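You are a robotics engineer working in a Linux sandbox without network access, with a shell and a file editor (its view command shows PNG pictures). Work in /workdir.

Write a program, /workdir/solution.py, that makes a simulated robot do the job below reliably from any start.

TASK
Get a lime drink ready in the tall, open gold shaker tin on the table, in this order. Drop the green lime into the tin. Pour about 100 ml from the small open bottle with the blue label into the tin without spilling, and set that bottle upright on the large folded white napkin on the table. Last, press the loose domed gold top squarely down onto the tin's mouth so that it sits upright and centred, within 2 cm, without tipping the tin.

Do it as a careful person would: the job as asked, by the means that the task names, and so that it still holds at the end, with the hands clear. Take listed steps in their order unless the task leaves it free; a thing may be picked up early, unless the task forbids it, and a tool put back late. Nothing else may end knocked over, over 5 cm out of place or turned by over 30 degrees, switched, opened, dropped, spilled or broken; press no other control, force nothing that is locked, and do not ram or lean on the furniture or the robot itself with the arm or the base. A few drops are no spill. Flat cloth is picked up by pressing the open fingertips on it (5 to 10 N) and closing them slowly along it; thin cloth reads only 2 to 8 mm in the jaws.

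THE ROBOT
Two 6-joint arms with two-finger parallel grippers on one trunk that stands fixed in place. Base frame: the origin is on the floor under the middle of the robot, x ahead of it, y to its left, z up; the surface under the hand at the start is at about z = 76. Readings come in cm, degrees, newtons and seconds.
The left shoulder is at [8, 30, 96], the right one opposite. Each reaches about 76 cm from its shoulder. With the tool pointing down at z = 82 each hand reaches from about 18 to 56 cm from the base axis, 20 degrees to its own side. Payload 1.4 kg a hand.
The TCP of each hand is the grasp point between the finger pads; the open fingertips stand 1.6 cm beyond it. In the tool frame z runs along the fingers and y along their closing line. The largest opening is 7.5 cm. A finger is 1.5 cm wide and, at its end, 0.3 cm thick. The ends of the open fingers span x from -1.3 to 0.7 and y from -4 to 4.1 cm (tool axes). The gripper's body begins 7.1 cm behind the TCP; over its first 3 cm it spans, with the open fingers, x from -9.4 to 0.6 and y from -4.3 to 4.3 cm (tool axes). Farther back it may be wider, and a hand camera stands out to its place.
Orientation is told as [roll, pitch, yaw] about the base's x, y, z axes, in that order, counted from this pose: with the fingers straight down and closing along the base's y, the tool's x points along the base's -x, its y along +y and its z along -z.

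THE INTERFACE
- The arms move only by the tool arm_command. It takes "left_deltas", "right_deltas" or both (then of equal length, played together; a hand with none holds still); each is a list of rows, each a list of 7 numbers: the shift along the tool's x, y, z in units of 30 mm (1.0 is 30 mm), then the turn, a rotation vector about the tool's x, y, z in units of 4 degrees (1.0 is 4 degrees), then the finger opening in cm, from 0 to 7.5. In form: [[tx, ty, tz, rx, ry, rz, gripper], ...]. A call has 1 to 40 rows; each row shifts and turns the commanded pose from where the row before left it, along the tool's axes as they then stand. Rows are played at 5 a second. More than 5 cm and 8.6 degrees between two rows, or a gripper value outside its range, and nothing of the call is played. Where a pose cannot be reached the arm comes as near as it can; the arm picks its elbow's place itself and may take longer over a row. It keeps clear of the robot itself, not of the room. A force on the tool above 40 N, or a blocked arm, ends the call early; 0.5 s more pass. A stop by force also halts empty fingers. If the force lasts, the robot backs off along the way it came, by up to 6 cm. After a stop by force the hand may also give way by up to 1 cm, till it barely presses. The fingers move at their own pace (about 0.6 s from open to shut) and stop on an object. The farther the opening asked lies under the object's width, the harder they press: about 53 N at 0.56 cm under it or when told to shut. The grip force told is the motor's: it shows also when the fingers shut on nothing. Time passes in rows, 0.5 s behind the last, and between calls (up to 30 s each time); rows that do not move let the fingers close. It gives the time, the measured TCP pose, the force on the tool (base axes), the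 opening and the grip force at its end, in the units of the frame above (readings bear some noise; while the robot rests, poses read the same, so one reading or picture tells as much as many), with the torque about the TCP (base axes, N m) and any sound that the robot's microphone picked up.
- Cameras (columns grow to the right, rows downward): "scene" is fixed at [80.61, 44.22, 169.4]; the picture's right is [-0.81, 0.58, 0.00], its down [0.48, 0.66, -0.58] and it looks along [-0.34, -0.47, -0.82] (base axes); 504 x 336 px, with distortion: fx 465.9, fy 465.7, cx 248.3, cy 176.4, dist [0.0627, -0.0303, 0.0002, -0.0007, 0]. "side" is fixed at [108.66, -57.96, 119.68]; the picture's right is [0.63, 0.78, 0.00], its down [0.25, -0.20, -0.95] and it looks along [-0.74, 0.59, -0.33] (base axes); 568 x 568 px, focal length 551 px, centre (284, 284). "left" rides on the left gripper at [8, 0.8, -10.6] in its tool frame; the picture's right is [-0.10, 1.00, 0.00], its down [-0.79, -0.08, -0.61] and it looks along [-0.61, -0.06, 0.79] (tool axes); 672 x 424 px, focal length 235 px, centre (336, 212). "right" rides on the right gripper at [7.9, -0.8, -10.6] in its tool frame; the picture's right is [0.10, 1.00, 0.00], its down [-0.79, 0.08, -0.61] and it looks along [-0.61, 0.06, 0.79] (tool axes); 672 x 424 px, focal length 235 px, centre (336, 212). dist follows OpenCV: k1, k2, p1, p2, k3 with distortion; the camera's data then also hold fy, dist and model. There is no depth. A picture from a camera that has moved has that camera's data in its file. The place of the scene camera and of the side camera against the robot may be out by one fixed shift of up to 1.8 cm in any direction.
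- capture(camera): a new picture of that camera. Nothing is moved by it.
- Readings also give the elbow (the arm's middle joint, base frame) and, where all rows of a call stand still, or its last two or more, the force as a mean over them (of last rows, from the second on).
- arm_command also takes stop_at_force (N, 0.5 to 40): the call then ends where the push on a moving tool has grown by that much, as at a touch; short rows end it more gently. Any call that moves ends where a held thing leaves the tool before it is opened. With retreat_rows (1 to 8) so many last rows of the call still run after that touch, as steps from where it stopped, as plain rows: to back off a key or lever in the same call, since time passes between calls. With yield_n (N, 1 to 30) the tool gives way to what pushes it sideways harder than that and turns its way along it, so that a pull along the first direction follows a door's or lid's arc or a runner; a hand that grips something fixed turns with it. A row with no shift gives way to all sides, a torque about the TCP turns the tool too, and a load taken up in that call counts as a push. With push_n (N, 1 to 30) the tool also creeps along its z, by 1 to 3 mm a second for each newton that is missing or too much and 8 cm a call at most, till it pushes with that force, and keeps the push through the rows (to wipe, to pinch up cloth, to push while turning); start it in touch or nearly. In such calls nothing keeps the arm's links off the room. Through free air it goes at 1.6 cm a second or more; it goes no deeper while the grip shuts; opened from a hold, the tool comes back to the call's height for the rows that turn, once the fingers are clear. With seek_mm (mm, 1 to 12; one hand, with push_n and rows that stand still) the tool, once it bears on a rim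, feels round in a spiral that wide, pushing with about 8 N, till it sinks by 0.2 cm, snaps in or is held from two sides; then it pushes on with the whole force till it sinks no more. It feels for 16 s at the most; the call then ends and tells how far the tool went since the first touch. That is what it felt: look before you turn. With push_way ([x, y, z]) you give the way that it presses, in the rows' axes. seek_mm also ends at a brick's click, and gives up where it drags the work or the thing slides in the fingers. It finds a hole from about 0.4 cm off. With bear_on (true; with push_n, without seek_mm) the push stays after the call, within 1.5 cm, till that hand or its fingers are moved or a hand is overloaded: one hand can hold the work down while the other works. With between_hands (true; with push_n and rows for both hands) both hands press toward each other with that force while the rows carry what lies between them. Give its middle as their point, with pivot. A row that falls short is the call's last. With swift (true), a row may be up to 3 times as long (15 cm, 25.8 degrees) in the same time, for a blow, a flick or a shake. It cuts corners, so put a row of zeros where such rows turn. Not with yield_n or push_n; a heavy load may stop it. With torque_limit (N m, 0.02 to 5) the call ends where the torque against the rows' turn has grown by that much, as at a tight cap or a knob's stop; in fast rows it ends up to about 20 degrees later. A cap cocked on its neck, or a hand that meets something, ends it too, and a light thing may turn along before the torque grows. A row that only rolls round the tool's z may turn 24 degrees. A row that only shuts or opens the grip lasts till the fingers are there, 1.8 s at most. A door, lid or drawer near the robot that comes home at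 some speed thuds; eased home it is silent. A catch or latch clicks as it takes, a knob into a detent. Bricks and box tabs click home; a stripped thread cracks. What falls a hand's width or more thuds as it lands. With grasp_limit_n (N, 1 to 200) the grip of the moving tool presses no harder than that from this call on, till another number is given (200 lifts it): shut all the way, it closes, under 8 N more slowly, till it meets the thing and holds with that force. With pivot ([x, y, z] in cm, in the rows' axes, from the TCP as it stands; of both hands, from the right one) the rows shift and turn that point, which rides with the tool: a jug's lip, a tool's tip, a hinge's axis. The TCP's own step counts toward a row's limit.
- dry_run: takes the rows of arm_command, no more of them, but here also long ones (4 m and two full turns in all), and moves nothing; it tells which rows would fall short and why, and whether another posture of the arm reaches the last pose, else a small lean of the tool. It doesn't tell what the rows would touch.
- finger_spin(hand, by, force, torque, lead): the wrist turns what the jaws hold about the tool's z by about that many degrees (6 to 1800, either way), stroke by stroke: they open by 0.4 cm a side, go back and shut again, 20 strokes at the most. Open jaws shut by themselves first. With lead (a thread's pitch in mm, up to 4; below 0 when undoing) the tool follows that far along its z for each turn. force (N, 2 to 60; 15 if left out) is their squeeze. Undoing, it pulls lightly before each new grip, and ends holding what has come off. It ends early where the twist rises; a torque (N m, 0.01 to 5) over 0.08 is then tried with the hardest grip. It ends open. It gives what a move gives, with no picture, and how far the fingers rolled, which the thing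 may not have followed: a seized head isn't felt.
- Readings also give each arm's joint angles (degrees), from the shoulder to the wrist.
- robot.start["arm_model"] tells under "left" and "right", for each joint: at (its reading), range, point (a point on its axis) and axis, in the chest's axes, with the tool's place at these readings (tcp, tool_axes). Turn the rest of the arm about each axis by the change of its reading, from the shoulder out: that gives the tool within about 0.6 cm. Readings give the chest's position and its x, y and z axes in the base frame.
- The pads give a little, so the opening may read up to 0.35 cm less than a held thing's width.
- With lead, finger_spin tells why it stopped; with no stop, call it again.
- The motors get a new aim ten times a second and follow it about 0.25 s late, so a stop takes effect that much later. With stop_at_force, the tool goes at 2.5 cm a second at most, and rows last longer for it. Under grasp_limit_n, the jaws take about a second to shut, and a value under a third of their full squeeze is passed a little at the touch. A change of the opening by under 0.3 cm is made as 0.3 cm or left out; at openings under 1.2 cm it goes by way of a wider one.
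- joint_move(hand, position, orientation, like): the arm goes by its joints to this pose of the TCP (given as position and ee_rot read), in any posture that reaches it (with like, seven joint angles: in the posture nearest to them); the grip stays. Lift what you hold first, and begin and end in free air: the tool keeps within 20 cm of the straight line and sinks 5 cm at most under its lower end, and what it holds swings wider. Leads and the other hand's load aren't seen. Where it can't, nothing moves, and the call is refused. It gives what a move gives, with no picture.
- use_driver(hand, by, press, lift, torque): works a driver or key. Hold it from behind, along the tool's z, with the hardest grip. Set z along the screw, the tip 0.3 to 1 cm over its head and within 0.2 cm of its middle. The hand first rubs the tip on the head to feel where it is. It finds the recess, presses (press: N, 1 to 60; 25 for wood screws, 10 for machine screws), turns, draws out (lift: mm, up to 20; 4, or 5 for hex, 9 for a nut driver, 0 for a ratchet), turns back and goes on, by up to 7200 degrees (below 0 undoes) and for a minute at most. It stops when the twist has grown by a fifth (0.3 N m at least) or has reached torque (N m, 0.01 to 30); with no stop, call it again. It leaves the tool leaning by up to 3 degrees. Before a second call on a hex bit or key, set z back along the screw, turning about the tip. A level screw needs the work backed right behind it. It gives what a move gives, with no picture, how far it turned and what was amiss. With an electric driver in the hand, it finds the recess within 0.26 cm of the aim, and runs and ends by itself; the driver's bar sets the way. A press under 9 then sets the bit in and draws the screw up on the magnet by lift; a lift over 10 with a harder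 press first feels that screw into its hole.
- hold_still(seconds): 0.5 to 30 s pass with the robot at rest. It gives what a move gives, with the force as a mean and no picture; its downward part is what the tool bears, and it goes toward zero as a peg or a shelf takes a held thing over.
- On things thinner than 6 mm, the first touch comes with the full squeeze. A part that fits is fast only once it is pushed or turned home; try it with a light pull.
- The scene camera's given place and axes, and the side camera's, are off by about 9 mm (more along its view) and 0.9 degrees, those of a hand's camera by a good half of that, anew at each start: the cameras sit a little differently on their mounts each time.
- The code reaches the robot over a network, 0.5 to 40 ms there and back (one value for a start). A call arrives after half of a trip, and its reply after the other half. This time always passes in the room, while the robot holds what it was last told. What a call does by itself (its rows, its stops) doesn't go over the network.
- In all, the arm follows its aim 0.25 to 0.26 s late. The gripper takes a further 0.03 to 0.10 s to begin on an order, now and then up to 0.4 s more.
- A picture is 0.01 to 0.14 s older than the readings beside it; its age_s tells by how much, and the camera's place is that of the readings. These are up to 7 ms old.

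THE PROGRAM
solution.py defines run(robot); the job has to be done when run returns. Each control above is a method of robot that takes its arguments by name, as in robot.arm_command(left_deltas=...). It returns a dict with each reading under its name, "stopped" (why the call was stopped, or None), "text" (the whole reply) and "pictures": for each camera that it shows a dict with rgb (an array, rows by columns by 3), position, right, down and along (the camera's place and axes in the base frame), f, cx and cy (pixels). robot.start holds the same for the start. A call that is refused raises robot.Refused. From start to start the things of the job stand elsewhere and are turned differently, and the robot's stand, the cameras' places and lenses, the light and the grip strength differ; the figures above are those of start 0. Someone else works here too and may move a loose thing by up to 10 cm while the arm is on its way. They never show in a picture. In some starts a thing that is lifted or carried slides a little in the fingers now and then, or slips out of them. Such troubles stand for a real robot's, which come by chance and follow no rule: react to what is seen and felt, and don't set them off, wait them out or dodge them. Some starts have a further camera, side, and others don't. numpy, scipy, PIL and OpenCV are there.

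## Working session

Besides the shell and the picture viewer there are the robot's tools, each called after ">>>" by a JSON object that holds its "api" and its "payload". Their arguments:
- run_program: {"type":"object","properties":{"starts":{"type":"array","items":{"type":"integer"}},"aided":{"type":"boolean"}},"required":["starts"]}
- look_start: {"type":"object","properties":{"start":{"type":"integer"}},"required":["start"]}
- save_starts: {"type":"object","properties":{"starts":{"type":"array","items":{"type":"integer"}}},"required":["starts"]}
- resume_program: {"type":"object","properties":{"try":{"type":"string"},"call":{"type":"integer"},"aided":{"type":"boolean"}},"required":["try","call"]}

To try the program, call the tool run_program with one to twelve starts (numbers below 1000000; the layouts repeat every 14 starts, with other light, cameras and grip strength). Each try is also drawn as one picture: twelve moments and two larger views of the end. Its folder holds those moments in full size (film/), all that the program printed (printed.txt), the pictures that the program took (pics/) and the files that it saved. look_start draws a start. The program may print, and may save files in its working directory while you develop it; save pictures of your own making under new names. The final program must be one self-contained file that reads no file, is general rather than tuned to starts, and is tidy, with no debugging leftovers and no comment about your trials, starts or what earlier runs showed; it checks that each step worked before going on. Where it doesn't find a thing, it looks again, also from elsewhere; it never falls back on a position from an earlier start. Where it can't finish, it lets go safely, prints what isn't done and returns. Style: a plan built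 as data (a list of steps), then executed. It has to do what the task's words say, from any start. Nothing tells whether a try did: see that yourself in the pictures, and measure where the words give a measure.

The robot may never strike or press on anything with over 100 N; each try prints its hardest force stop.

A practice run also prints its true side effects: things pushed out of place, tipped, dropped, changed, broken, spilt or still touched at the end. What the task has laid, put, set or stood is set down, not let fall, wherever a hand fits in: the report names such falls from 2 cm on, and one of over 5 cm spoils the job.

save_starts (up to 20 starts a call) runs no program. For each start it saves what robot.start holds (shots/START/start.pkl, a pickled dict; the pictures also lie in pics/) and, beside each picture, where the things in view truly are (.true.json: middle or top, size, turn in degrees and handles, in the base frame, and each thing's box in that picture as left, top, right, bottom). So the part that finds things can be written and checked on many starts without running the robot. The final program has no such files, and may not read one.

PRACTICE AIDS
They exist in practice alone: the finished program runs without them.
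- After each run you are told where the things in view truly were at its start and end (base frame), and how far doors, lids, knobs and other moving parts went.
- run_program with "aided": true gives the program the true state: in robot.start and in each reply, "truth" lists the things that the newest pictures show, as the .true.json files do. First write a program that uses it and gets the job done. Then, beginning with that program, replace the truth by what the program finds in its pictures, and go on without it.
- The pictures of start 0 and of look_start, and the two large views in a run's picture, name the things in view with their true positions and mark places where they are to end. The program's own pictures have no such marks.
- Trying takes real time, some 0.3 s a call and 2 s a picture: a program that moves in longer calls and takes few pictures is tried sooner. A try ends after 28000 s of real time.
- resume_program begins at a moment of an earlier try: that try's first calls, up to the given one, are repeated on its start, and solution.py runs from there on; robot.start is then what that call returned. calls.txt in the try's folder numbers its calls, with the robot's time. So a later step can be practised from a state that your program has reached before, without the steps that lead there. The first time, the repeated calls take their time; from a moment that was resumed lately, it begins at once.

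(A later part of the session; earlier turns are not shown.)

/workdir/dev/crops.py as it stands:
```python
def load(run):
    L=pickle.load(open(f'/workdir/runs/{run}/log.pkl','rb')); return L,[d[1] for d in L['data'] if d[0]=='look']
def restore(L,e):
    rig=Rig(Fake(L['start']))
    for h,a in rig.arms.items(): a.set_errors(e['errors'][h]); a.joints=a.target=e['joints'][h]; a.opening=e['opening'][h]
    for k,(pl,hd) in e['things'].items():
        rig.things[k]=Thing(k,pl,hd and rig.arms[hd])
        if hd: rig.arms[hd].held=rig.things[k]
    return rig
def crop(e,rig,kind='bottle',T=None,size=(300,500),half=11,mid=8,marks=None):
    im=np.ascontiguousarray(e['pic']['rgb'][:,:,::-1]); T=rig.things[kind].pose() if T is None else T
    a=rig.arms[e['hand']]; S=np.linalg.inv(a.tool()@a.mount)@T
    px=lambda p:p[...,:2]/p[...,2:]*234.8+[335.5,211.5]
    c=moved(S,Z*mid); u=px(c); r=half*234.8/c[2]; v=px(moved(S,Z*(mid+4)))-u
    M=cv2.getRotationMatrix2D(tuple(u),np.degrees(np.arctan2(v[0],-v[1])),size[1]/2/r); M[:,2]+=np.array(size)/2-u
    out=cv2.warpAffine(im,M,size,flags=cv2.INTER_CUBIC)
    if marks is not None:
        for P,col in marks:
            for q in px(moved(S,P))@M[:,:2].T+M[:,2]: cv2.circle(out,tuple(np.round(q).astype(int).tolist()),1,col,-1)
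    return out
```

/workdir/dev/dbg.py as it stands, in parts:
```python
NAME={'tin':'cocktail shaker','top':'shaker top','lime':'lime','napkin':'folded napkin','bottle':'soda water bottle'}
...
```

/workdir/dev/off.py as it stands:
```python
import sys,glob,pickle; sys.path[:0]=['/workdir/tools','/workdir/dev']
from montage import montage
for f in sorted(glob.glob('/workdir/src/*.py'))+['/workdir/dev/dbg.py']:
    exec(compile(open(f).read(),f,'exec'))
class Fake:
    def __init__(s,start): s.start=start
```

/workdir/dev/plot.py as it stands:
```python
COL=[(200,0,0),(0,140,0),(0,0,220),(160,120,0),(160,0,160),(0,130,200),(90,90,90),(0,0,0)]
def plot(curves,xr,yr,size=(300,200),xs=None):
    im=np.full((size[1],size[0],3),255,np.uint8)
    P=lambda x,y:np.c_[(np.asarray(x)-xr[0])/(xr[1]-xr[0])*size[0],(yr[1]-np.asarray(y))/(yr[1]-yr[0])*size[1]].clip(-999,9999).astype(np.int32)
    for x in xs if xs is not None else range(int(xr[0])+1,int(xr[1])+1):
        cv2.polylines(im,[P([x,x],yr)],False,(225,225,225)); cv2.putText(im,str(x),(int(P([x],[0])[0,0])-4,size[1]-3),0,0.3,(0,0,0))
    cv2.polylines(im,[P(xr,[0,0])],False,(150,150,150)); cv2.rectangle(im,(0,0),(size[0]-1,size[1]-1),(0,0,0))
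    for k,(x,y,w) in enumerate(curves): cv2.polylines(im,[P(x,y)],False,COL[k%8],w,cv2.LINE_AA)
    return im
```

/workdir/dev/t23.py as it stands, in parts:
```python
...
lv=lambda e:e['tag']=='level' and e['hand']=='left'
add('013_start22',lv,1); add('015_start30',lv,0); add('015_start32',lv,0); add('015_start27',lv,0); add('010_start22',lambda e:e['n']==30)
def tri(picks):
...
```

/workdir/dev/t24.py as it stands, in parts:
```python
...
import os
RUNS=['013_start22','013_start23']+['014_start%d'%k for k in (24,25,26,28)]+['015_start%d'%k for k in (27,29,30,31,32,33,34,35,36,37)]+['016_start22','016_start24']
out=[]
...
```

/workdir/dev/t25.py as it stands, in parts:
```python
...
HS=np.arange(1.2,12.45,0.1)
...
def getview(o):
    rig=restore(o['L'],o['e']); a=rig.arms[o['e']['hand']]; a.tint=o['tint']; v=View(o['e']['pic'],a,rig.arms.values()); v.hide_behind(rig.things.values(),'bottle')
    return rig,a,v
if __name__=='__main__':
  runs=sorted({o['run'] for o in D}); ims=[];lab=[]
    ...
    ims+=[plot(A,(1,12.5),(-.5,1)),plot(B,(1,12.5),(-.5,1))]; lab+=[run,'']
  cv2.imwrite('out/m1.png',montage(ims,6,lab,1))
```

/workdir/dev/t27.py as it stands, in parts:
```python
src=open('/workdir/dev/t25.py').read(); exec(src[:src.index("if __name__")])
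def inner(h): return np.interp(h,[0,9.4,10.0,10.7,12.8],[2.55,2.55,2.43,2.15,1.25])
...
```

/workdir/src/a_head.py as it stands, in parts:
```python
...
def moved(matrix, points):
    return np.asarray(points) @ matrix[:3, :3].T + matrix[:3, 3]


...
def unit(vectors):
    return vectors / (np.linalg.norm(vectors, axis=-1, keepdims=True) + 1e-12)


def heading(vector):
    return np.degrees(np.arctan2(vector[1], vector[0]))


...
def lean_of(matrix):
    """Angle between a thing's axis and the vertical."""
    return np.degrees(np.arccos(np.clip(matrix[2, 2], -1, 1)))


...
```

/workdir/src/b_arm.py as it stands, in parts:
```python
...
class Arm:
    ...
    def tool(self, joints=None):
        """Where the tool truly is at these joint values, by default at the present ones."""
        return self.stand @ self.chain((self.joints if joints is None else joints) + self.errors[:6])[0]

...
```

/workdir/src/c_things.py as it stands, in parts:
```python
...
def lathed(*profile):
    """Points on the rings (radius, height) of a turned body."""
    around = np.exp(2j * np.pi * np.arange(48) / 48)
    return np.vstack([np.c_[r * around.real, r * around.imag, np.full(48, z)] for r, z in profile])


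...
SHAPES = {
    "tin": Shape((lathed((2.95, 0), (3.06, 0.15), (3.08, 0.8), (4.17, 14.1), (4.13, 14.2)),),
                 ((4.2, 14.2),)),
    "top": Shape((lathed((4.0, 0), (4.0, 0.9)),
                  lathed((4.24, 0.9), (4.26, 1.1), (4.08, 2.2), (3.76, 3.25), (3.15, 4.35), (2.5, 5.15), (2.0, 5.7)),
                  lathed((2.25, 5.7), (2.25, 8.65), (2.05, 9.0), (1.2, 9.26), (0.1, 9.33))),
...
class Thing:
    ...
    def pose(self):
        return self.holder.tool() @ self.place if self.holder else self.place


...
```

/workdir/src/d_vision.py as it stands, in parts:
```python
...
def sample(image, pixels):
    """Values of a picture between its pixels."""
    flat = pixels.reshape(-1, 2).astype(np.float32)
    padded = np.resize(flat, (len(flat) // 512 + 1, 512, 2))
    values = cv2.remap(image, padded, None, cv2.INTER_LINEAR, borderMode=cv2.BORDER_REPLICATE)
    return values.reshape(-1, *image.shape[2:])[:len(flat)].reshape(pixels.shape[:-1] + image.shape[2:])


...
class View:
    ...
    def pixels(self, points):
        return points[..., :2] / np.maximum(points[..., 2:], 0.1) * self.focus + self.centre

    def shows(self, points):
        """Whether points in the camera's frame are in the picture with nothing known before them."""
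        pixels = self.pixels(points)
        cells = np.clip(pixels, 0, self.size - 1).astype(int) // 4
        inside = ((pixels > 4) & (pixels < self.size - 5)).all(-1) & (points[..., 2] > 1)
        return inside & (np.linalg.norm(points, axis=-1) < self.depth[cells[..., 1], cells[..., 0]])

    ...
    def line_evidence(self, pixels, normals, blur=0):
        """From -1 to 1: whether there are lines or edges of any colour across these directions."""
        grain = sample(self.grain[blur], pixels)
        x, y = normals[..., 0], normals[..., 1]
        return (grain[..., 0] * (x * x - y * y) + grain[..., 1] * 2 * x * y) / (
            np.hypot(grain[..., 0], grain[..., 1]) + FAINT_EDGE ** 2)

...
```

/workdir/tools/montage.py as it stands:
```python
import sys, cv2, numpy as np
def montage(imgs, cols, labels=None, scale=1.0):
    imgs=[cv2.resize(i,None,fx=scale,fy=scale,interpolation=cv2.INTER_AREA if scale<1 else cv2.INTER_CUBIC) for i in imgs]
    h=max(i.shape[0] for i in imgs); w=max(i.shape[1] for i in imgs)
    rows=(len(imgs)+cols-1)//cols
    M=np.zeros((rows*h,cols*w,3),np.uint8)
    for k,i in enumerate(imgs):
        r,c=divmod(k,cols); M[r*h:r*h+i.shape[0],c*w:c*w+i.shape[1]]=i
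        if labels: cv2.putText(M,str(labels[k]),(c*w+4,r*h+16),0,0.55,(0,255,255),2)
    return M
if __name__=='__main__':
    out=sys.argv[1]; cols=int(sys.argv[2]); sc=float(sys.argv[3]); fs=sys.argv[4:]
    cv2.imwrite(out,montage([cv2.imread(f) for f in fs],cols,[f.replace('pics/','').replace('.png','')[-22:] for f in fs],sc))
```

```bash
cd /workdir && cat > dev/t28.py <<'EOF'
src=open('/workdir/dev/t25.py').read(); exec(src[:src.index("if __name__")])
from scipy.ndimage import maximum_filter
def inner(h): return np.interp(h,[0,9.4,10.0,10.7,12.8],[2.55,2.55,2.43,2.15,1.25])
def grid(view,tint,seen):
    logs=np.log(view.colour+8)-tint; cue=cv2.GaussianBlur((logs@np.float32([-0.39,1,-0.61])).astype(np.float32),(0,0),0.6)
    pts=lathed(*zip(inner(HS),HS)).reshape(len(HS),48,3); placed=moved(seen,pts); px=view.pixels(placed)
    along=np.roll(px,-1,1)-np.roll(px,1,1); n=unit(along[...,::-1]*[1,-1]); n*=np.sign((n*(px-px.mean(1,keepdims=True))).sum(-1,keepdims=True))
    w=view.shows(placed)*np.abs(n@unit(view.pixels(moved(seen,Z*7))-view.pixels(moved(seen,Z*6))))**2
    c=np.clip((sample(cue,px-1.7*n)-sample(cue,px+1.7*n))/0.07,-1,1); l=view.line_evidence(px,n)
    return l,c,w
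if __name__=='__main__':
  ims=[];lab=[]
  for run in sorted({o['run'] for o in D}):
    S=[o for o in D if o['run']==run and o['e']['tag']=='level' and not o['own'] and o['dist']<40]
    if len(S)<2 or S[0]['poured'] or not S[-1]['poured']: continue
    G=[]
    for o in (S[0],S[-1]):
        rig,a,v=getview(o); G.append(grid(v,a.tint,np.linalg.inv(v.camera)@rig.things['bottle'].pose())); ims.append(crop(o['e'],rig,size=(110,200),half=7,mid=5)); lab.append(run[-2:])
    (l0,c0,w0),(l1,c1,w1)=G; w=np.minimum(w0,w1)
    new=(l1-maximum_filter(l0,(5,1)).clip(0)).clip(0)
    cur=[(HS,(new*w).sum(1)/(w.sum(1)+4),2),(HS,((c1-c0)*w).sum(1)/(w.sum(1)+4),1),(HS,((l1-l0)*w).sum(1)/(w.sum(1)+4),1)]
    ims[-2:]=[np.hstack(ims[-2:]+[plot(cur,(1,9),(-.3,.6),(220,200))])]; lab.pop()
  cv2.imwrite('out/m1.png',montage(ims,4,lab,1))
EOF
python3 dev/t28.py; python3 - <<'EOF'
import json,glob
for s in range(14):
    o={}
    for f in glob.glob(f'/workdir/shots/{s}/pics/*.true.json')+glob.glob(f'/workdir/shots/{s+14}/pics/*.true.json'):
        d=json.load(open(f)); d=d if isinstance(d,list) else d.get('things',d)
        for t in d: o[(t['name'],tuple(t['centre']))]=t
    r=[(round(t['centre'][0]-max(t['size'][:2])/2,1),t['centre'][1],t['centre'][2]) for (n,c),t in o.items() if 'cap' in n or 'wine bottle' in n]
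    print(s,sorted(r)[:3],[c for (n,c) in o if 'napkin' in n][:1],[(n,c) for (n,c) in o if n in('dip dish','tumbler','record brush')])
EOF
```

```text
0 [] [(64.0, -15.0, 76.3)] [('dip dish', (67.0, -31.0, 78.0)), ('record brush', (69.0, 35.0, 77.1)), ('tumbler', (68.0, -46.0, 80.6))]
1 [(75.2, -17.9, 97.9), (75.5, -10.3, 90.0)] [(65.0, -7.2, 76.3)] [('dip dish', (62.0, -36.0, 78.0)), ('record brush', (64.0, 30.0, 77.1)), ('tumbler', (63.0, -51.0, 80.6))]
2 [(74.5, -7.6, 97.5), (75.2, -22.9, 97.9), (75.5, -15.3, 90.0)] [(63.0, -15.3, 76.3)] [('dip dish', (62.0, -41.0, 78.0)), ('record brush', (64.0, 25.0, 77.1)), ('tumbler', (63.0, -56.0, 80.6))]
3 [(75.2, -17.9, 97.9), (75.5, -10.3, 90.0)] [(69.2, -16.1, 76.3)] [('dip dish', (62.0, -36.0, 78.0)), ('record brush', (64.0, 30.0, 77.1)), ('tumbler', (63.0, -51.0, 80.6))]
4 [] [(77.0, -18.6, 76.3)] [('dip dish', (72.0, -41.0, 78.0)), ('record brush', (74.0, 25.0, 77.1)), ('tumbler', (73.0, -56.0, 80.6))]
5 [] [(72.8, -14.3, 76.3)] [('dip dish', (72.0, -36.0, 78.0)), ('record brush', (74.0, 30.0, 77.1)), ('tumbler', (73.0, -51.0, 80.6))]
6 [] [(76.6, -17.2, 76.3)] [('dip dish', (72.0, -41.0, 78.0)), ('record brush', (74.0, 25.0, 77.1)), ('tumbler', (73.0, -56.0, 80.6))]
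7 [(80.2, -17.9, 97.9)] [(70.4, -10.9, 76.3)] [('dip dish', (67.0, -36.0, 78.0)), ('record brush', (69.0, 30.0, 77.1)), ('tumbler', (68.0, -51.0, 80.6))]
8 [] [(70.5, -3.1, 76.3)] [('dip dish', (67.0, -31.0, 78.0)), ('record brush', (69.0, 35.0, 77.1)), ('tumbler', (68.0, -46.0, 80.6))]
9 [] [(74.2, -13.9, 76.3)] [('dip dish', (72.0, -36.0, 78.0)), ('record brush', (74.0, 30.0, 77.1)), ('tumbler', (73.0, -51.0, 80.6))]
10 [] [(68.6, -16.6, 76.3)] [('record brush', (69.0, 25.0, 77.1)), ('dip dish', (67.0, -41.0, 78.0))]
11 [] [(63.7, -8.5, 76.3)] [('record brush', (69.0, 30.0, 77.1)), ('dip dish', (67.0, -36.0, 78.0)), ('tumbler', (68.0, -51.0, 80.6))]
12 [] [(69.0, -20.0, 76.3)] [('dip dish', (72.0, -36.0, 78.0)), ('record brush', (74.0, 30.0, 77.1)), ('tumbler', (73.0, -51.0, 80.6))]
13 [] [(78.1, -19.0, 76.3)] [('dip dish', (72.0, -41.0, 78.0)), ('record brush', (74.0, 25.0, 77.1)), ('tumbler', (73.0, -56.0, 80.6))]
```

View /workdir/out/m1.png

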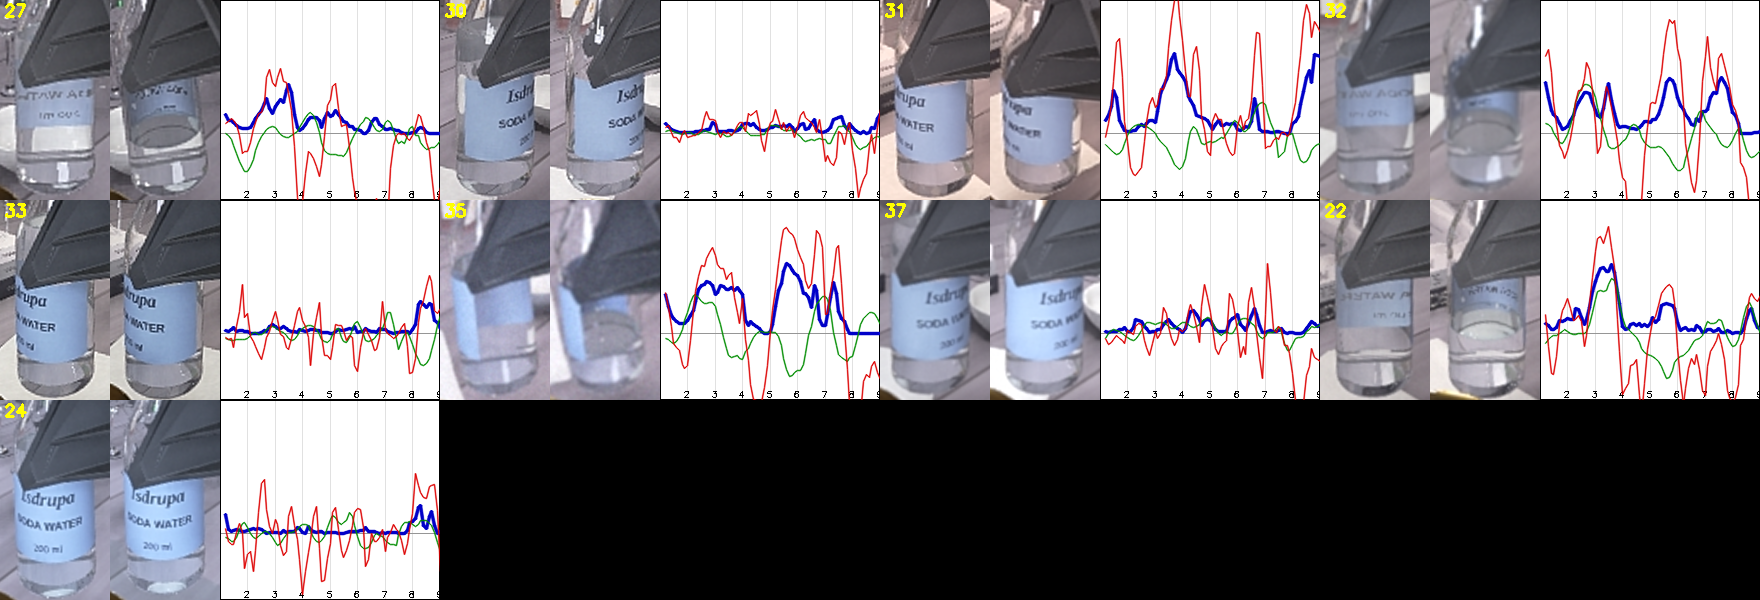

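```bash
cd /workdir && cat > dev/t29.py <<'EOF'
src=open('/workdir/dev/t25.py').read(); exec(src[:src.index("if __name__")])
ims=[];lab=[]
for run in sorted({o['run'] for o in D}):
    S=[o for o in D if o['run']==run and o['own']]
    A=[o for o in S if not o['poured']][:1]+[o for o in S if o['poured']][:1]
    if len(A)<2: continue
    ims.append(np.hstack([crop(o['e'],getview(o)[0],size=(190,260),half=5,mid=4.5) for o in A])); lab.append(run[-2:])
cv2.imwrite('out/m1.png',montage(ims,5,lab,1))
EOF
python3 dev/t29.py
```

```text
(no output)
```

View /workdir/out/m1.png

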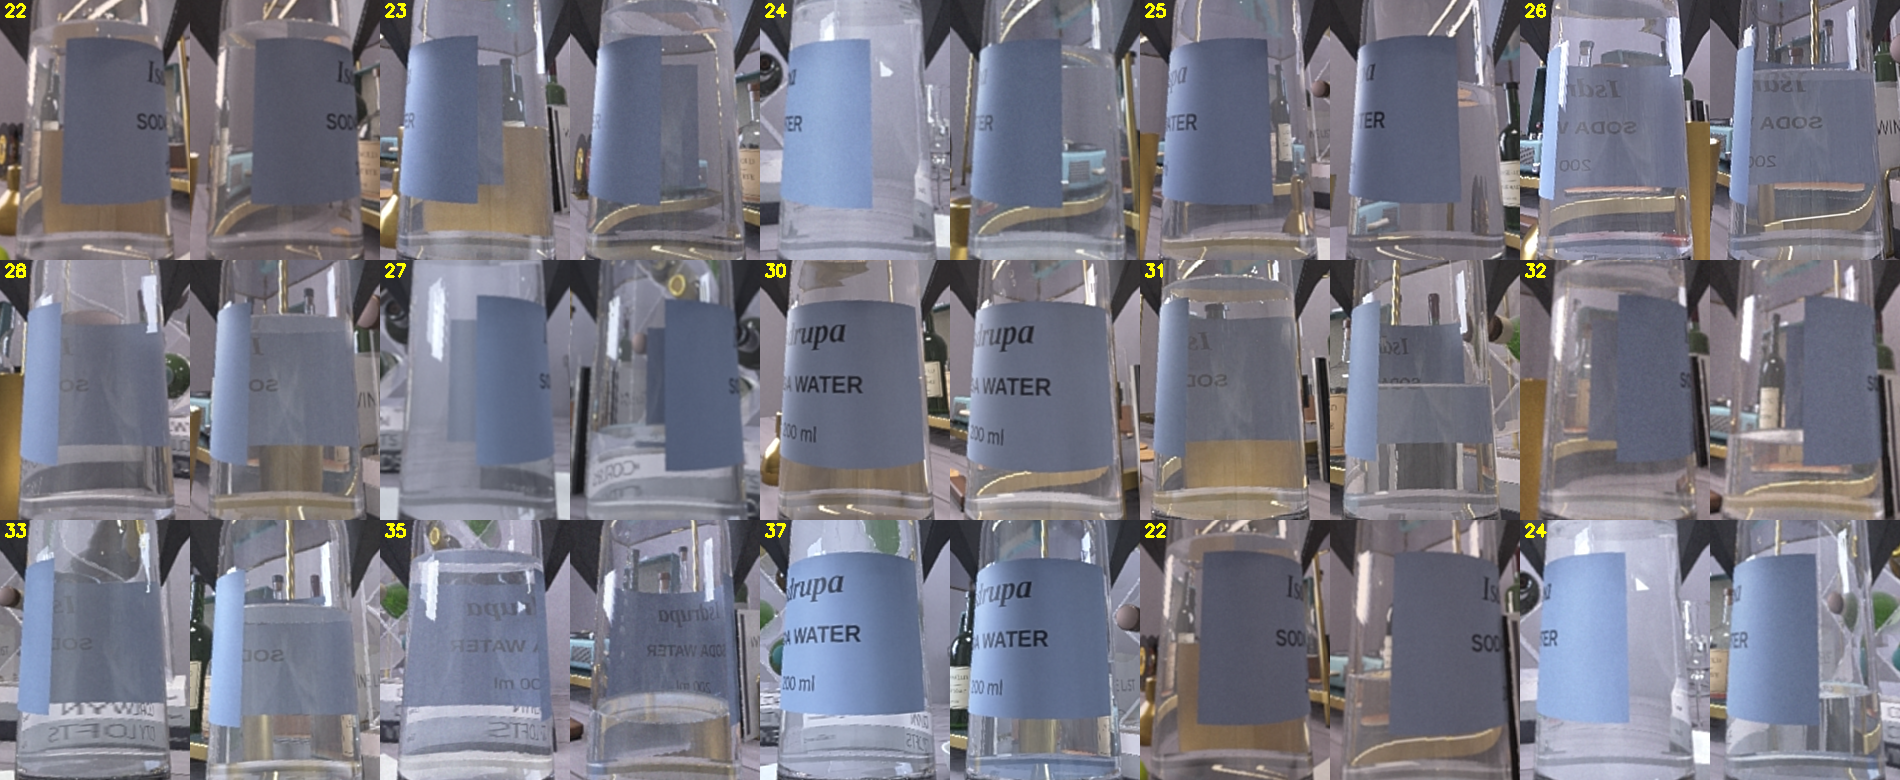

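```bash
cd /workdir && cat > dev/t30.py <<'EOF'
src=open('/workdir/dev/t25.py').read(); exec(src[:src.index("if __name__")])
HS=np.arange(1.2,9,0.05)
BORE=([0.8,9.4,10.0,10.7,12.8,13.1,16.2],[2.55,2.55,2.43,2.15,1.25,1.0,1.0])
hh=np.arange(0.81,16.2,0.02); rr=np.interp(hh,*BORE)
def vol(h): return np.interp(h,hh,np.cumsum(np.pi*rr**2*0.02))
def kept(tilt,head=0.0):
    t=np.radians(tilt); # height of point (s along axis, u across, up) = s cos t + u sin t ; lip u=-1
    u=((16.2-hh)*np.cos(t)-1.0*np.sin(t)+head)/np.sin(t); d=np.clip(-u/rr,-1,1)
    return (rr**2*(np.arccos(d)-d*np.sqrt(1-d*d))).sum()*0.02
def own(o):
    rig,a,v=getview(o); seen=np.linalg.inv(v.camera)@rig.things['bottle'].pose()
    eye=np.linalg.inv(seen)[:3,3]; az=np.radians(heading(eye)+np.arange(-60,61,4))
    P=np.stack([2.55*np.cos(az)+0*HS[:,None],2.55*np.sin(az)+0*HS[:,None],HS[:,None]+0*az],-1); px=v.pixels(moved(seen,P))
    n=unit(np.gradient(px,axis=1)[...,::-1]*[1,-1]); l=v.line_evidence(px,n)
    logs=np.log(v.colour+8)-a.tint; blue=sample((logs[...,2]-logs[...,0]).astype(np.float32),px)
    top=blue[(HS>6.9)&(HS<7.2)].mean(0); bare=top<0.15
    return l,bare,top
if __name__=='__main__':
  print([(t,round(kept(t)),round(kept(t,.3))) for t in (55,60,65,70,75,80,84,86,88,90,92,94,96)],[(h,round(vol(h))) for h in (3,4,5,6,7.95,10.85)])
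  TILT={'015_start27':92,'015_start30':95,'015_start31':88,'015_start32':93,'015_start33':85,'015_start35':92,'015_start37':90,'016_start22':91,'016_start24':91}
  ims=[];lab=[]
  for run in sorted({o['run'] for o in D}):
    S=[o for o in D if o['run']==run and o['own'] and o['poured']]; S=[o for o in S if o['poured']==S[-1]['poured']]
    if not S: continue
    R=[own(o) for o in S]; cur=[(HS,(l*b).sum(1)/(b.sum()+1),1) for l,b,_ in R]; m=np.mean([c[1] for c in cur],0); w=(HS>2.2)&(HS<6.9)
    print(run,TILT.get(run),[int(b.sum()) for _,b,_ in R],'peak %.2f %.2f'%(HS[w][m[w].argmax()],m[w].max()),round(vol(HS[w][m[w].argmax()])),run in TILT and round(kept(TILT[run],.3)),R[0][2][::3])
    ims.append(plot(cur+[(HS,m,2)],(1,9),(-.8,1))); lab.append(run[-2:])
  cv2.imwrite('out/m1.png',montage(ims,5,lab,1))
EOF
python3 dev/t30.py
```

```text
[(55, 225, 226), (60, 224, 226), (65, 219, 224), (70, 208, 216), (75, 188, 200), (80, 150, 167), (84, 111, 130), (86, 92, 110), (88, 72, 90), (90, 54, 71), (92, 37, 52), (94, 22, 36), (96, 10, 21)] [(3, 45), (4, 66), (5, 86), (6, 106), (7.95, 146), (10.85, 201)]
013_start22 None [9, 10, 10, 10] peak 2.50 0.48 35 False [0.04 0.03 0.03 0.15 0.22 0.2  0.18 0.2  0.21 0.21 0.2 ]
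013_start23 None [17, 17, 17, 17] peak 2.55 0.69 36 False [ 0.26  0.28  0.28  0.27  0.27  0.02  0.03  0.05  0.08 -0.    0.05]
014_start24 None [13, 13, 13, 11] peak 2.65 0.54 38 False [ 0.16  0.21  0.24  0.24  0.24  0.23  0.12  0.05  0.07 -0.03  0.02]
014_start25 None [9, 9, 9, 9] peak 2.20 0.79 29 False [0.24 0.25 0.26 0.26 0.25 0.24 0.22 0.21 0.09 0.1  0.04]
014_start26 None [13, 16, 5, 5] peak 2.35 0.76 32 False [ 0.28  0.28  0.15  0.16  0.15  0.11  0.13  0.15  0.21  0.02 -0.01]
014_start28 None [20, 22, 22, 19] peak 2.95 0.67 44 False [ 0.22  0.27  0.27  0.07  0.05 -0.1   0.17  0.08  0.1   0.02  0.01]
015_start27 92 [16, 16, 13, 16] peak 2.80 0.45 41 52 [-0.   -0.    0.04  0.02  0.03  0.13  0.24  0.22  0.21  0.21  0.21]
015_start30 95 [1, 1, 1, 1] peak 2.25 0.13 30 28 [0.2  0.21 0.24 0.25 0.24 0.23 0.21 0.2  0.2  0.21 0.13]
015_start31 88 [25, 25, 25, 25] peak 4.70 0.86 80 90 [ 0.29  0.3   0.11 -0.2   0.06  0.06  0.04  0.06 -0.03 -0.   -0.01]
015_start32 93 [15, 15, 15, 15] peak 2.95 0.83 44 44 [0.07 0.11 0.06 0.07 0.07 0.18 0.26 0.25 0.24 0.25 0.24]
015_start33 85 [24, 24] peak 5.75 0.82 101 120 [ 0.25  0.23  0.25  0.05  0.07  0.02  0.06  0.06  0.01  0.03 -0.02]
015_start35 92 [28, 28, 29, 28] peak 2.90 0.53 43 52 [ 0.02 -0.01  0.08  0.08  0.   -0.1   0.1  -0.12  0.05  0.06  0.22]
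015_start37 90 [2, 2] peak 3.95 0.11 65 71 [0.17 0.22 0.24 0.25 0.25 0.25 0.24 0.22 0.22 0.23 0.06]
016_start22 91 [9, 10, 10, 10] peak 3.95 0.60 65 62 [-0.02  0.05  0.03  0.16  0.23  0.23  0.21  0.2   0.2   0.21  0.21]
016_start24 91 [14, 14, 14, 11] peak 3.25 0.51 50 62 [0.21 0.23 0.26 0.26 0.25 0.25 0.03 0.01 0.02 0.02 0.  ]
```

View /workdir/out/m1.png

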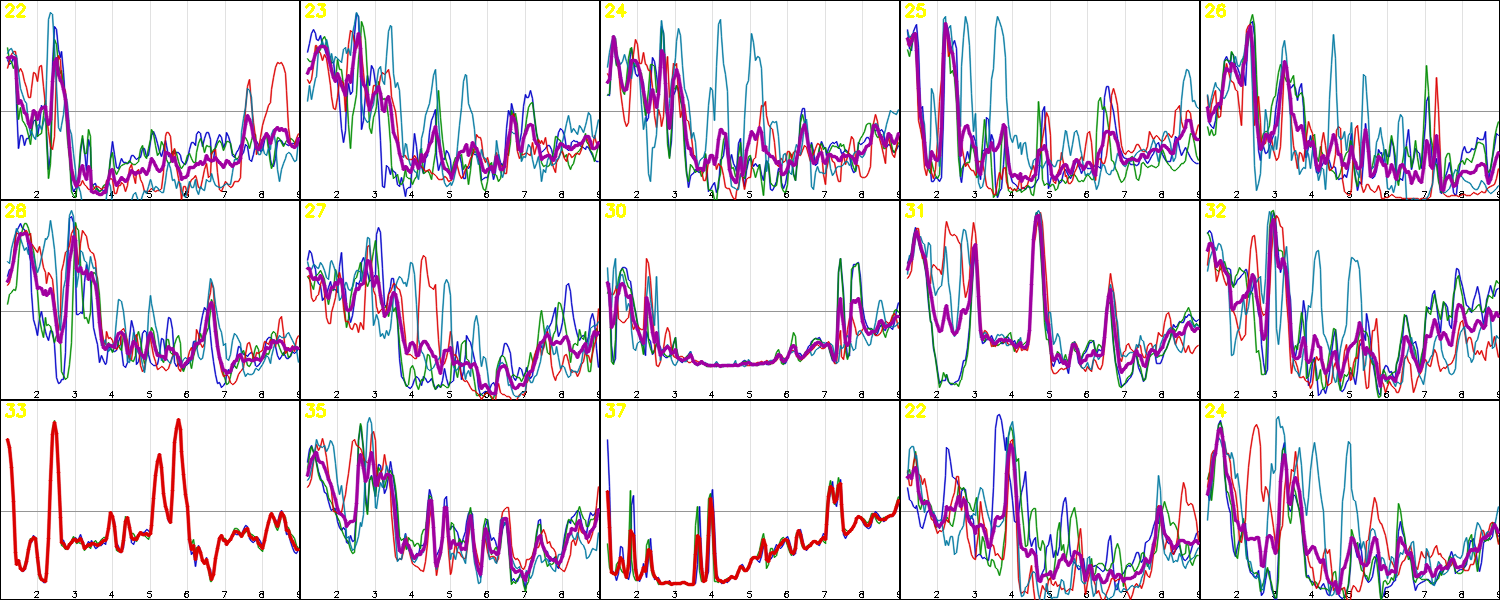

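```bash
cd /workdir && cut -c1-210 runs/015_start33/say.txt; echo; cut -c1-210 runs/015_start35/say.txt | tail -24
```

```text
[  9.4] look 1 l tin[-0.2 -1.5  0. ] top[ 0.3 -1.1  0.1] lim[-0.5 -0.8 -0. ] | tin 0.16/0.17 top 0.25/0.25 top 0.17/0.30 nap 0.27/0.84 nap 0.21/0.58 nap 0.39/0.39 bot 0.62/0.62 bot 0.57/0.57 bot 0.62/0.62
[ 15.1] look 2 r tin[ 0.7  0.6 -0. ] top[0.4 0.5 0.1] lim[ 0.7  0.4 -0. ] nap[ 1.5  1.  -0.1] | nap 0.29/0.49 nap 0.20/0.57 bot 0.53/0.96
[ 20.2] look 3 l tin[ 0.7  0.4 -0. ] top[0.4 0.3 0.1] lim[ 0.7  0.3 -0. ] | nap 0.31/0.97 nap 0.32/1.00 nap 0.33/0.60 nap 0.22/0.56 bot 0.61/0.61 bot 0.59/0.59 bot 0.62/0.62
[ 26.0] look 4 r tin[ 0.6  0.3 -0. ] top[0.4 0.3 0.1] lim[ 0.5  0.3 -0. ] nap[ 1.1  0.6 -0.1] bot[ 0.9  0.3 -0. ] | bot 0.20/0.23
[ 31.3]     moved bottle 61.8 0.3
[ 31.3] look 5 l tin[ 0.4  0.3 -0. ] top[0.2 0.2 0.1] lim[ 0.4  0.2 -0. ] bot[ 3.2 -3.2  0. ] | nap 0.39/1.00 nap 0.39/1.00 nap 0.12/0.35 nap 0.18/0.38
[ 36.5]     moved bottle 47.9 1.4
[ 36.5] look 6 r tin[ 0.3  0.4 -0. ] top[0.  0.4 0.1] lim[ 0.2  0.3 -0. ] nap[ 0.8  0.7 -0.1] bot[0.8 0.2 0. ] | 
[ 39.4] grasp bottle right 11 20
[ 42.1] look 7 r tin[ 0.   0.1 -0. ] nap[ 0.4  0.2 -0.1] bot[ 0.3 -0.1  0. ] | 
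[ 45.8] look 8 r tin[ 0.1  0.  -0. ] top[-0.1  0.1  0.1] lim[-0.1  0.  -0. ] nap[ 0.4  0.1 -0.1] bot[ 0.2 -0.1  0. ] | tin 0.46/0.73
[ 50.5] look 9 r tin[ 0.1  0.  -0. ] nap[ 0.5  0.1 -0.1] bot[0.1 0.  0. ] | 
[ 52.9] look 10 r tin[ 0.1  0.1 -0. ] nap[ 0.5  0.1 -0.1] bot[ 0.1  0.1 -0. ] | 
[ 60.5] gripped bottle 5.32 off centre [ 0.01  0.03 -0.09]
[ 65.2] look 12 r tin[ 0.2  0.1 -0. ] nap[ 0.6  0.2 -0.1] | 
[ 68.7] look 13 l tin[ 0.2  0.1 -0. ] nap[ 0.5  0.1 -0.1] bot[ 0.1 -0.1  0.4]/1:2 | 
[ 72.2] stance [ 32.57 107.57   6.  ] 32.566763177298704
[ 79.4] look 14 l bot[ 0.1 -0.   0.5]/0:1 | tin 0.22/0.81 nap 0.39/1.00 nap 0.40/1.00 nap 0.37/0.73 nap 0.32/0.63
[ 88.4] look 15 r tin[ 0.2  0.  -0. ] top[0.1 0.1 0.1] | nap 0.05/0.09 nap 0.05/0.17
[ 88.4] look 16 l tin[ 0.2  0.  -0. ] top[0.  0.1 0.1] lim[ 0.1  0.1 -0. ] | nap 0.26/0.57 nap 0.28/0.50 bot 0.14/0.55
[104.0] tilt 85 84.99792846960074 ([62.4, -4.6, 96.6], 85, [92.5, 100.7])
[104.0] look 18 r tin[ 0.2  0.  -0. ] nap[ 0.5  0.  -0.1] | tin 0.41/0.65 tin 0.45/0.71 tin 0.16/0.37 tin 0.07/0.17
[104.0] look 19 l tin[ 0.2  0.  -0. ] top[0.  0.1 0.1] lim[ 0.  0. -0.] | nap 0.26/0.60 nap 0.31/0.65
[104.0] TILT 85 84.97769887964266 ([62.4, -4.6, 96.6], 85, [92.5, 100.7]) 6.700000000000003
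[114.7] look 20 r tin[ 0.2  0.  -0. ] | nap 0.27/0.93 nap 0.28/0.57
[114.7] look 21 l tin[ 0.2  0.  -0. ] top[0.  0.1 0.1] lim[ 0.   0.1 -0. ] | nap 0.33/0.80 bot 0.24/0.89
[118.8] look 22 l bot[ 0.2 -0.3  0.5]/0:0 | tin 0.23/0.79 nap 0.39/1.00 nap 0.39/1.00 nap 0.26/0.70 nap 0.38/0.73
[122.6] look 23 r tin[ 0.2 -0.  -0. ] | nap 0.28/0.58
[124.0] look 24 l tin[ 0.2 -0.  -0. ] top[0.1 0.  0.1] lim[ 0.1  0.  -0. ] | nap 0.35/0.80 bot 0.22/0.80
[128.1] look 25 l tin[ 0.2  0.  -0. ] top[0.  0.1 0.1] lim[ 0.   0.1 -0. ] | nap 0.36/0.71 nap 0.37/0.70 nap 0.31/0.56 bot 0.25/0.92
[134.4] look 26 l tin[ 0.2  0.  -0. ] top[0.  0.1 0.1] lim[ 0.   0.1 -0. ] | nap 0.30/0.32 nap 0.35/0.35 nap 0.34/0.92 bot 0.35/0.73
[140.7]     moved bottle 21.5 0.3
[140.7] look 27 l tin[ 0.2  0.1 -0. ] top[0.1 0.1 0.1] bot[ 0.2 -0.1  0.3]/3:0 | nap 0.46/1.00 nap 0.15/0.34 nap 0.20/0.43 bot 0.43/0.66
[147.4] look 28 l tin[ 0.2  0.1 -0. ] top[0.1 0.1 0.1] lim[ 0.1  0.1 -0. ] | nap 0.37/0.66 nap 0.43/0.72 nap 0.18/0.25 bot 0.11/0.31
[154.6]     moved bottle 13.0 0.5
[154.6] look 29 l tin[ 0.2  0.  -0. ] top[0.1 0.1 0.1] lim[ 0.1  0.1 -0. ] bot[ 0.2 -0.   0.1]/1:0 | nap 0.63/1.00 nap 0.38/0.58 nap 0.45/0.49
[161.7] look 30 l tin[ 0.2  0.1 -0. ] top[0.1 0.1 0.1] lim[ 0.1  0.1 -0. ] | nap 0.33/0.97 nap 0.21/0.70 nap 0.33/0.33 bot 0.19/0.30

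[ 60.9] look 12 r top[0.2 0.1 0.1] | nap 0.38/0.83 nap 0.39/0.83 nap 0.10/0.24 nap 0.19/0.21
[ 64.1] look 13 l tin[-0.  0. -0.] top[0.2 0.1 0.1] lim[-0.1  0.1 -0. ] | nap 0.12/0.39 nap 0.10/0.23
[ 67.4] stance [ 38.12 113.12   6.  ] 38.120968689116324
[ 73.9]     moved bottle 18.4 1.1
[ 73.9] look 14 l nap[ 0.1  0.  -0.1] bot[-0.4 -0.2  0.2]/6:0 | tin 0.24/0.89 top 0.25/0.87 top 0.25/0.87 top 0.15/0.28 bot 0.41/0.61
[ 83.0] look 15 r tin[-0.   0.1 -0. ] | top 0.31/1.00 top 0.31/1.00 nap 0.10/0.19 nap 0.15/0.47
[ 83.0] look 16 l tin[-0.1  0.1 -0. ] top[0.1 0.2 0.1] lim[-0.1  0.2 -0. ] nap[ 0.2  0.1 -0.1] | 
[100.7] tilt 92 91.73233301415105 ([49.2, -7.5, 98.0], 93, [94.3, 101.8])
[100.7] look 18 r nap[ 0.2  0.1 -0.1] | tin 0.35/0.59 tin 0.38/0.64 tin 0.13/0.39 top 0.17/0.60 top 0.19/0.67
[100.7] look 19 l tin[-0.1  0.1 -0. ] top[0.1 0.2 0.1] lim[-0.1  0.2 -0. ] nap[ 0.2  0.1 -0.1] | 
[100.7] TILT 92 91.76431460461971 ([49.2, -7.5, 98.0], 93, [94.3, 101.8]) 6.6000000000000085
[111.5] look 20 r tin[-0.   0.1 -0. ] | nap 0.27/0.82 nap 0.17/0.31 nap 0.27/0.82 nap 0.22/0.46
[111.5] look 21 l tin[-0.   0.1 -0. ] top[0.1 0.2 0.1] lim[-0.1  0.1 -0. ] nap[ 0.2  0.1 -0.1] | 
[115.2] look 22 l nap[ 0.2  0.1 -0.1] | top 0.14/0.35 bot 0.39/0.54
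[117.2] look 23 l top[0.1 0.2 0.1] nap[ 0.2  0.1 -0.1] | tin 0.32/0.86 tin 0.32/0.86 tin 0.12/0.20 bot 0.34/0.63
[120.3] look 24 r tin[-0.   0.1 -0. ] | nap 0.28/0.80 nap 0.20/0.43 nap 0.28/0.80 nap 0.10/0.21
[124.9]     moved bottle 48.3 1.4
[124.9] look 25 l nap[ 0.2  0.1 -0.1] bot[-0.3 -0.2  0.1]/4:5 | tin 0.25/0.68 top 0.40/0.80 top 0.43/0.81 top 0.19/0.20
[133.0] look 26 r  | top 0.08/0.19 top 0.15/0.42
[137.3] look 27 r top[0.1 0.2 0.1] | nap 0.28/0.78 nap 0.24/0.75 nap 0.24/0.56 nap 0.26/0.79
[142.1] let go bottle [ 69.28 -11.32  76.78] 0.1
[148.6] look 28 r top[0.1 0.2 0.1] nap[ 0.1  0.1 -0.1] bot[-0.2  0.1  0.3] | top 0.73/0.73 bot 0.72/0.72
[156.5] look 29 l top[0.  0.2 0.1] nap[ 0.1  0.1 -0.1] bot[-0.   0.1  0.2] | 
[163.5] look 30 r top[-0.   0.2  0.1] nap[ 0.   0.1 -0.1] bot[-0.   0.1  0.3] | lim 0.26/0.93
```

```bash
cd /workdir && python3 - <<'EOF'
exec(open('/workdir/dev/off.py').read()); exec(open('/workdir/dev/crops.py').read())
import os
for run in sorted(os.listdir('runs')):
    if run[:3]<'013' or not os.path.exists(f'runs/{run}/log.pkl'): continue
    L,E=load(run); first={}; out={}
    for e in E:
        rig=restore(L,e)
        for k,t in rig.things.items():
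            if not t.holder: continue
            first.setdefault(k,t.place)
            for tr in e['truth'] or []:
                if tr['name']==NAME[k]:
                    T=t.holder.tool(); c=moved(np.linalg.inv(T@first[k]),tr['centre'])-Z*SHAPES[k].height/2
                    out.setdefault(k,[]).append((round(c[2],1),round(np.hypot(*c[:2]),1),round(tr['tilt']-lean_of(T@first[k])),round(t.holder.opening,1)))
    for k,v in out.items():
        if k!='lime' and (max(abs(x[0]) for x in v)>0.35 or max(abs(x[2]) for x in v)>2): print(run,k,' '.join('%.1f/%.1f/%d/%.1f'%x for x in v[::max(1,len(v)//9)]))
EOF
```

```text
013_start22 bottle -0.2/0.9/1/5.3 -0.3/1.1/0/5.3 -0.4/0.8/0/5.3 -0.2/0.7/0/5.3 -0.3/0.8/0/5.3 -0.4/0.7/0/5.3 -0.3/0.8/0/5.3 -0.3/0.9/0/5.3 -0.2/0.7/1/5.3 -0.2/0.7/1/5.3
013_start23 bottle -0.2/0.3/0/5.3 0.1/0.6/-1/5.2 -0.1/0.1/0/5.2 0.1/0.6/-1/5.2 -0.2/0.3/0/5.2 0.0/0.5/-1/5.2 -0.2/0.4/-1/5.2 0.1/0.4/0/5.2 -0.1/0.5/-3/5.2 -0.1/0.1/3/5.2 0.0/0.5/1/5.2
014_start26 bottle -0.4/0.0/0/5.2 -0.6/0.3/-1/5.2 -0.8/0.2/-2/5.2 -0.9/0.2/-2/5.2 -0.7/0.2/-3/5.2 -1.0/0.1/-5/5.2 -0.8/0.3/-4/5.2 -0.9/0.2/-3/5.2 -0.9/0.2/-3/5.2 -1.0/0.1/-3/5.2 -1.0/0.2/-7/5.2
014_start28 bottle -0.1/0.3/1/5.3 -0.3/0.3/1/5.3 -0.1/0.4/0/5.3 -0.3/0.3/1/5.3 -0.3/0.3/1/5.3 -0.2/0.5/0/5.3 -0.3/0.2/1/5.3 -0.3/0.4/1/5.3 -0.3/0.5/0/5.3 -0.3/0.2/-1/5.3 -0.3/0.2/-1/5.3
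015_start27 bottle -0.4/0.3/1/5.2 -0.1/0.2/0/5.2 -0.1/0.3/0/5.2 0.1/0.4/0/5.2 0.1/0.3/0/5.2 0.3/0.3/0/5.2 0.3/0.3/0/5.2 0.3/0.3/0/5.2 0.0/0.2/0/5.2 0.0/0.2/0/5.2 0.0/0.2/0/5.2 0.0/0.1/0/5.2 0.0/0.1/0/5.2 -0.0/0.3/0/5.2 -0.3/0.1/0/5.2 -0.1/0.0/0/5.2
016_start22 bottle -0.0/0.2/0/5.3 -0.4/0.3/0/5.3 -0.4/0.2/0/5.3 -0.3/0.4/0/5.3 -0.3/0.2/1/5.3 -0.3/0.3/0/5.3 -0.3/0.3/1/5.3 -0.2/0.2/1/5.3 -0.3/0.2/1/5.3 -0.3/0.2/0/5.3 -0.2/0.1/0/5.3
```

```bash
cd /workdir && python3 - <<'EOF'
exec(open('/workdir/dev/off.py').read()); exec(open('/workdir/dev/crops.py').read())
for run in ('014_start26','013_start23'):
    L,E=load(run); first=None; prev=None
    for e in E:
        rig=restore(L,e); t=rig.things.get('bottle')
        if not t: continue
        if not t.holder: prev=(t.place,{h:a.tool() for h,a in rig.arms.items()}); continue
        if first is None: first=np.linalg.inv(prev[1][t.holder.hand])@prev[0]
        for tr in e['truth'] or []:
            if tr['name']==NAME['bottle'] and e['hand']==t.holder.hand:
                T=t.holder.tool(); c=moved(np.linalg.inv(T),tr['centre'])-moved(first,Z*8.1)
                print(run[-2:],e['n'],e['tag'],e['time'],'slip in tool',c,'true tilt',tr['tilt'],'grasp-based %.1f'%lean_of(T@first),'filter %.1f'%lean_of(t.pose()),'closing axis z %.2f'%T[2,1],t.holder.opening)
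EOF
grep stance runs/014_start26/printed.txt runs/013_start23/printed.txt
```

```text
26 23  109.9 slip in tool [0.2  0.07 0.03] true tilt 1 grasp-based 0.7 filter 0.9 closing axis z -0.00 5.2
26 25  128.3 slip in tool [0.65 0.26 0.06] true tilt 54 grasp-based 55.2 filter 53.9 closing axis z -0.71 5.15
26 29 tilted 145.8 slip in tool [ 0.45  0.22 -0.01] true tilt 85 grasp-based 85.8 filter 84.2 closing axis z -0.86 5.15
26 31 level 156.4 slip in tool [0.63 0.22 0.17] true tilt 1 grasp-based 2.6 filter 0.4 closing axis z -0.01 5.15
26 35  171.8 slip in tool [0.73 0.22 0.19] true tilt 56 grasp-based 57.5 filter 55.3 closing axis z -0.72 5.15
26 39 tilted 189.4 slip in tool [0.55 0.24 0.18] true tilt 89 grasp-based 92.0 filter 88.3 closing axis z -0.86 5.15
26 41 level 200.4 slip in tool [0.7  0.18 0.26] true tilt 1 grasp-based 6.0 filter 0.5 closing axis z -0.02 5.15
26 45  218.1 slip in tool [0.73 0.13 0.29] true tilt 56 grasp-based 59.4 filter 55.9 closing axis z -0.73 5.15
26 49 tilted 237.0 slip in tool [0.53 0.29 0.26] true tilt 95 grasp-based 98.4 filter 94.8 closing axis z -0.86 5.15
26 51 level 249.1 slip in tool [0.68 0.15 0.41] true tilt 3 grasp-based 6.0 filter 1.4 closing axis z -0.01 5.15
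26 55  260.1 slip in tool [0.69 0.07 0.4 ] true tilt 3 grasp-based 6.0 filter 1.4 closing axis z -0.01 5.15
26 62  301.3 slip in tool [0.77 0.22 0.31] true tilt 3 grasp-based 6.2 filter 2.8 closing axis z -0.01 5.15
26 63  305.8 slip in tool [0.71 0.17 0.4 ] true tilt 1 grasp-based 8.2 filter 1.0 closing axis z -0.00 5.15
23 10  54.3 slip in tool [-0.01  0.22  0.22] true tilt 1 grasp-based 1.1 filter 1.4 closing axis z 0.01 5.28
23 12  71.3 slip in tool [-0.06  0.38  0.11] true tilt 55 grasp-based 55.7 filter 56.1 closing axis z -0.72 5.18
23 14 flow 78.8 slip in tool [-0.32  0.52  0.12] true tilt 79 grasp-based 79.4 filter 79.9 closing axis z -0.85 5.18
23 15 flow 79.8 slip in tool [-0.32  0.52  0.12] true tilt 79 grasp-based 79.4 filter 79.9 closing axis z -0.85 5.18
23 16 flow 81.5 slip in tool [-0.31  0.53  0.14] true tilt 79 grasp-based 79.4 filter 79.9 closing axis z -0.85 5.18
23 17 flow 84.1 slip in tool [-0.3   0.53  0.15] true tilt 79 grasp-based 79.4 filter 79.9 closing axis z -0.85 5.18
23 18 tilted 88.7 slip in tool [-0.37  0.45  0.13] true tilt 79 grasp-based 79.4 filter 79.9 closing axis z -0.85 5.18
23 20 level 98.8 slip in tool [-0.1   0.22  0.17] true tilt 1 grasp-based 1.2 filter 0.3 closing axis z 0.00 5.18
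23 23  111.9 slip in tool [-0.01  0.42  0.16] true tilt 55 grasp-based 55.5 filter 55.7 closing axis z -0.72 5.18
23 25 flow 120.5 slip in tool [-0.26  0.5   0.09] true tilt 83 grasp-based 83.4 filter 83.7 closing axis z -0.86 5.18
23 26 flow 121.6 slip in tool [-0.25  0.51  0.09] true tilt 83 grasp-based 83.5 filter 83.7 closing axis z -0.86 5.18
23 27 flow 123.2 slip in tool [-0.24  0.52  0.1 ] true tilt 83 grasp-based 83.5 filter 83.7 closing axis z -0.86 5.18
23 28 flow 125.8 slip in tool [-0.23  0.54  0.11] true tilt 83 grasp-based 83.5 filter 83.7 closing axis z -0.86 5.18
23 29 tilted 130.4 slip in tool [-0.21  0.47  0.08] true tilt 83 grasp-based 83.5 filter 83.7 closing axis z -0.86 5.18
23 31 level 141.2 slip in tool [-0.02  0.06  0.03] true tilt 1 grasp-based 0.7 filter 0.3 closing axis z 0.00 5.18
23 34  154.4 slip in tool [0.07 0.35 0.06] true tilt 56 grasp-based 55.9 filter 55.9 closing axis z -0.72 5.18
23 36 flow 164.6 slip in tool [-0.22  0.48  0.12] true tilt 88 grasp-based 88.3 filter 88.2 closing axis z -0.87 5.15
23 37 flow 165.7 slip in tool [-0.21  0.48  0.13] true tilt 88 grasp-based 88.3 filter 88.2 closing axis z -0.87 5.15
23 38 flow 167.3 slip in tool [-0.21  0.47  0.14] true tilt 88 grasp-based 88.3 filter 88.2 closing axis z -0.87 5.15
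23 39 flow 169.9 slip in tool [-0.21  0.47  0.14] true tilt 88 grasp-based 88.3 filter 88.2 closing axis z -0.87 5.15
23 40 tilted 174.5 slip in tool [-0.2   0.47  0.16] true tilt 88 grasp-based 88.3 filter 88.2 closing axis z -0.87 5.15
23 42 level 184.0 slip in tool [ 0.03  0.11 -0.01] true tilt 1 grasp-based 0.6 filter 4.2 closing axis z -0.01 5.15
23 45  197.9 slip in tool [0.05 0.36 0.14] true tilt 57 grasp-based 57.3 filter 56.3 closing axis z -0.73 5.15
23 47 flow 208.8 slip in tool [-0.26  0.5   0.15] true tilt 93 grasp-based 93.2 filter 92.3 closing axis z -0.86 5.15
23 48 flow 210.0 slip in tool [-0.26  0.51  0.16] true tilt 93 grasp-based 93.2 filter 92.3 closing axis z -0.86 5.15
23 49 flow 211.6 slip in tool [-0.25  0.51  0.16] true tilt 93 grasp-based 93.2 filter 92.3 closing axis z -0.86 5.15
23 50 flow 214.2 slip in tool [-0.22  0.44  0.12] true tilt 93 grasp-based 93.2 filter 92.3 closing axis z -0.86 5.15
23 51 tilted 218.8 slip in tool [-0.24  0.4   0.05] true tilt 93 grasp-based 93.2 filter 92.6 closing axis z -0.86 5.15
23 53 level 229.8 slip in tool [-0.09  0.07 -0.07] true tilt 1 grasp-based 0.6 filter 0.2 closing axis z -0.01 5.15
23 56  242.8 slip in tool [0.03 0.21 0.16] true tilt 56 grasp-based 56.5 filter 56.0 closing axis z -0.72 5.15
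23 58 flow 254.9 slip in tool [-0.13  0.45  0.25] true tilt 94 grasp-based 96.3 filter 95.8 closing axis z -0.86 5.15
23 59 flow 256.1 slip in tool [-0.22  0.41  0.27] true tilt 94 grasp-based 96.3 filter 95.8 closing axis z -0.86 5.15
23 60 flow 257.7 slip in tool [-0.22  0.41  0.27] true tilt 94 grasp-based 96.3 filter 95.8 closing axis z -0.86 5.15
23 61 flow 260.3 slip in tool [-0.21  0.41  0.27] true tilt 94 grasp-based 96.4 filter 95.9 closing axis z -0.86 5.15
23 62 tilted 265.0 slip in tool [-0.25  0.42  0.16] true tilt 94 grasp-based 96.4 filter 95.9 closing axis z -0.86 5.15
23 64 level 276.0 slip in tool [ 0.05 -0.09 -0.  ] true tilt 4 grasp-based 0.4 filter 2.3 closing axis z -0.00 5.15
23 67  283.4 slip in tool [ 0.04 -0.08 -0.02] true tilt 4 grasp-based 0.4 filter 4.3 closing axis z -0.00 5.15
23 70  296.2 slip in tool [-0.14 -0.47  0.08] true tilt 3 grasp-based 1.7 filter 3.6 closing axis z -0.01 5.15
23 71  300.8 slip in tool [-0.22 -0.5   0.16] true tilt 0 grasp-based 5.3 filter 0.1 closing axis z -0.01 5.15
runs/014_start26/printed.txt:[118.0] stance [ 47.11 107.11   6.  ] 27.114566536690663
runs/013_start23/printed.txt:[ 61.7] stance [ 63.55 123.55   6.  ] 33.55267232257447
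```

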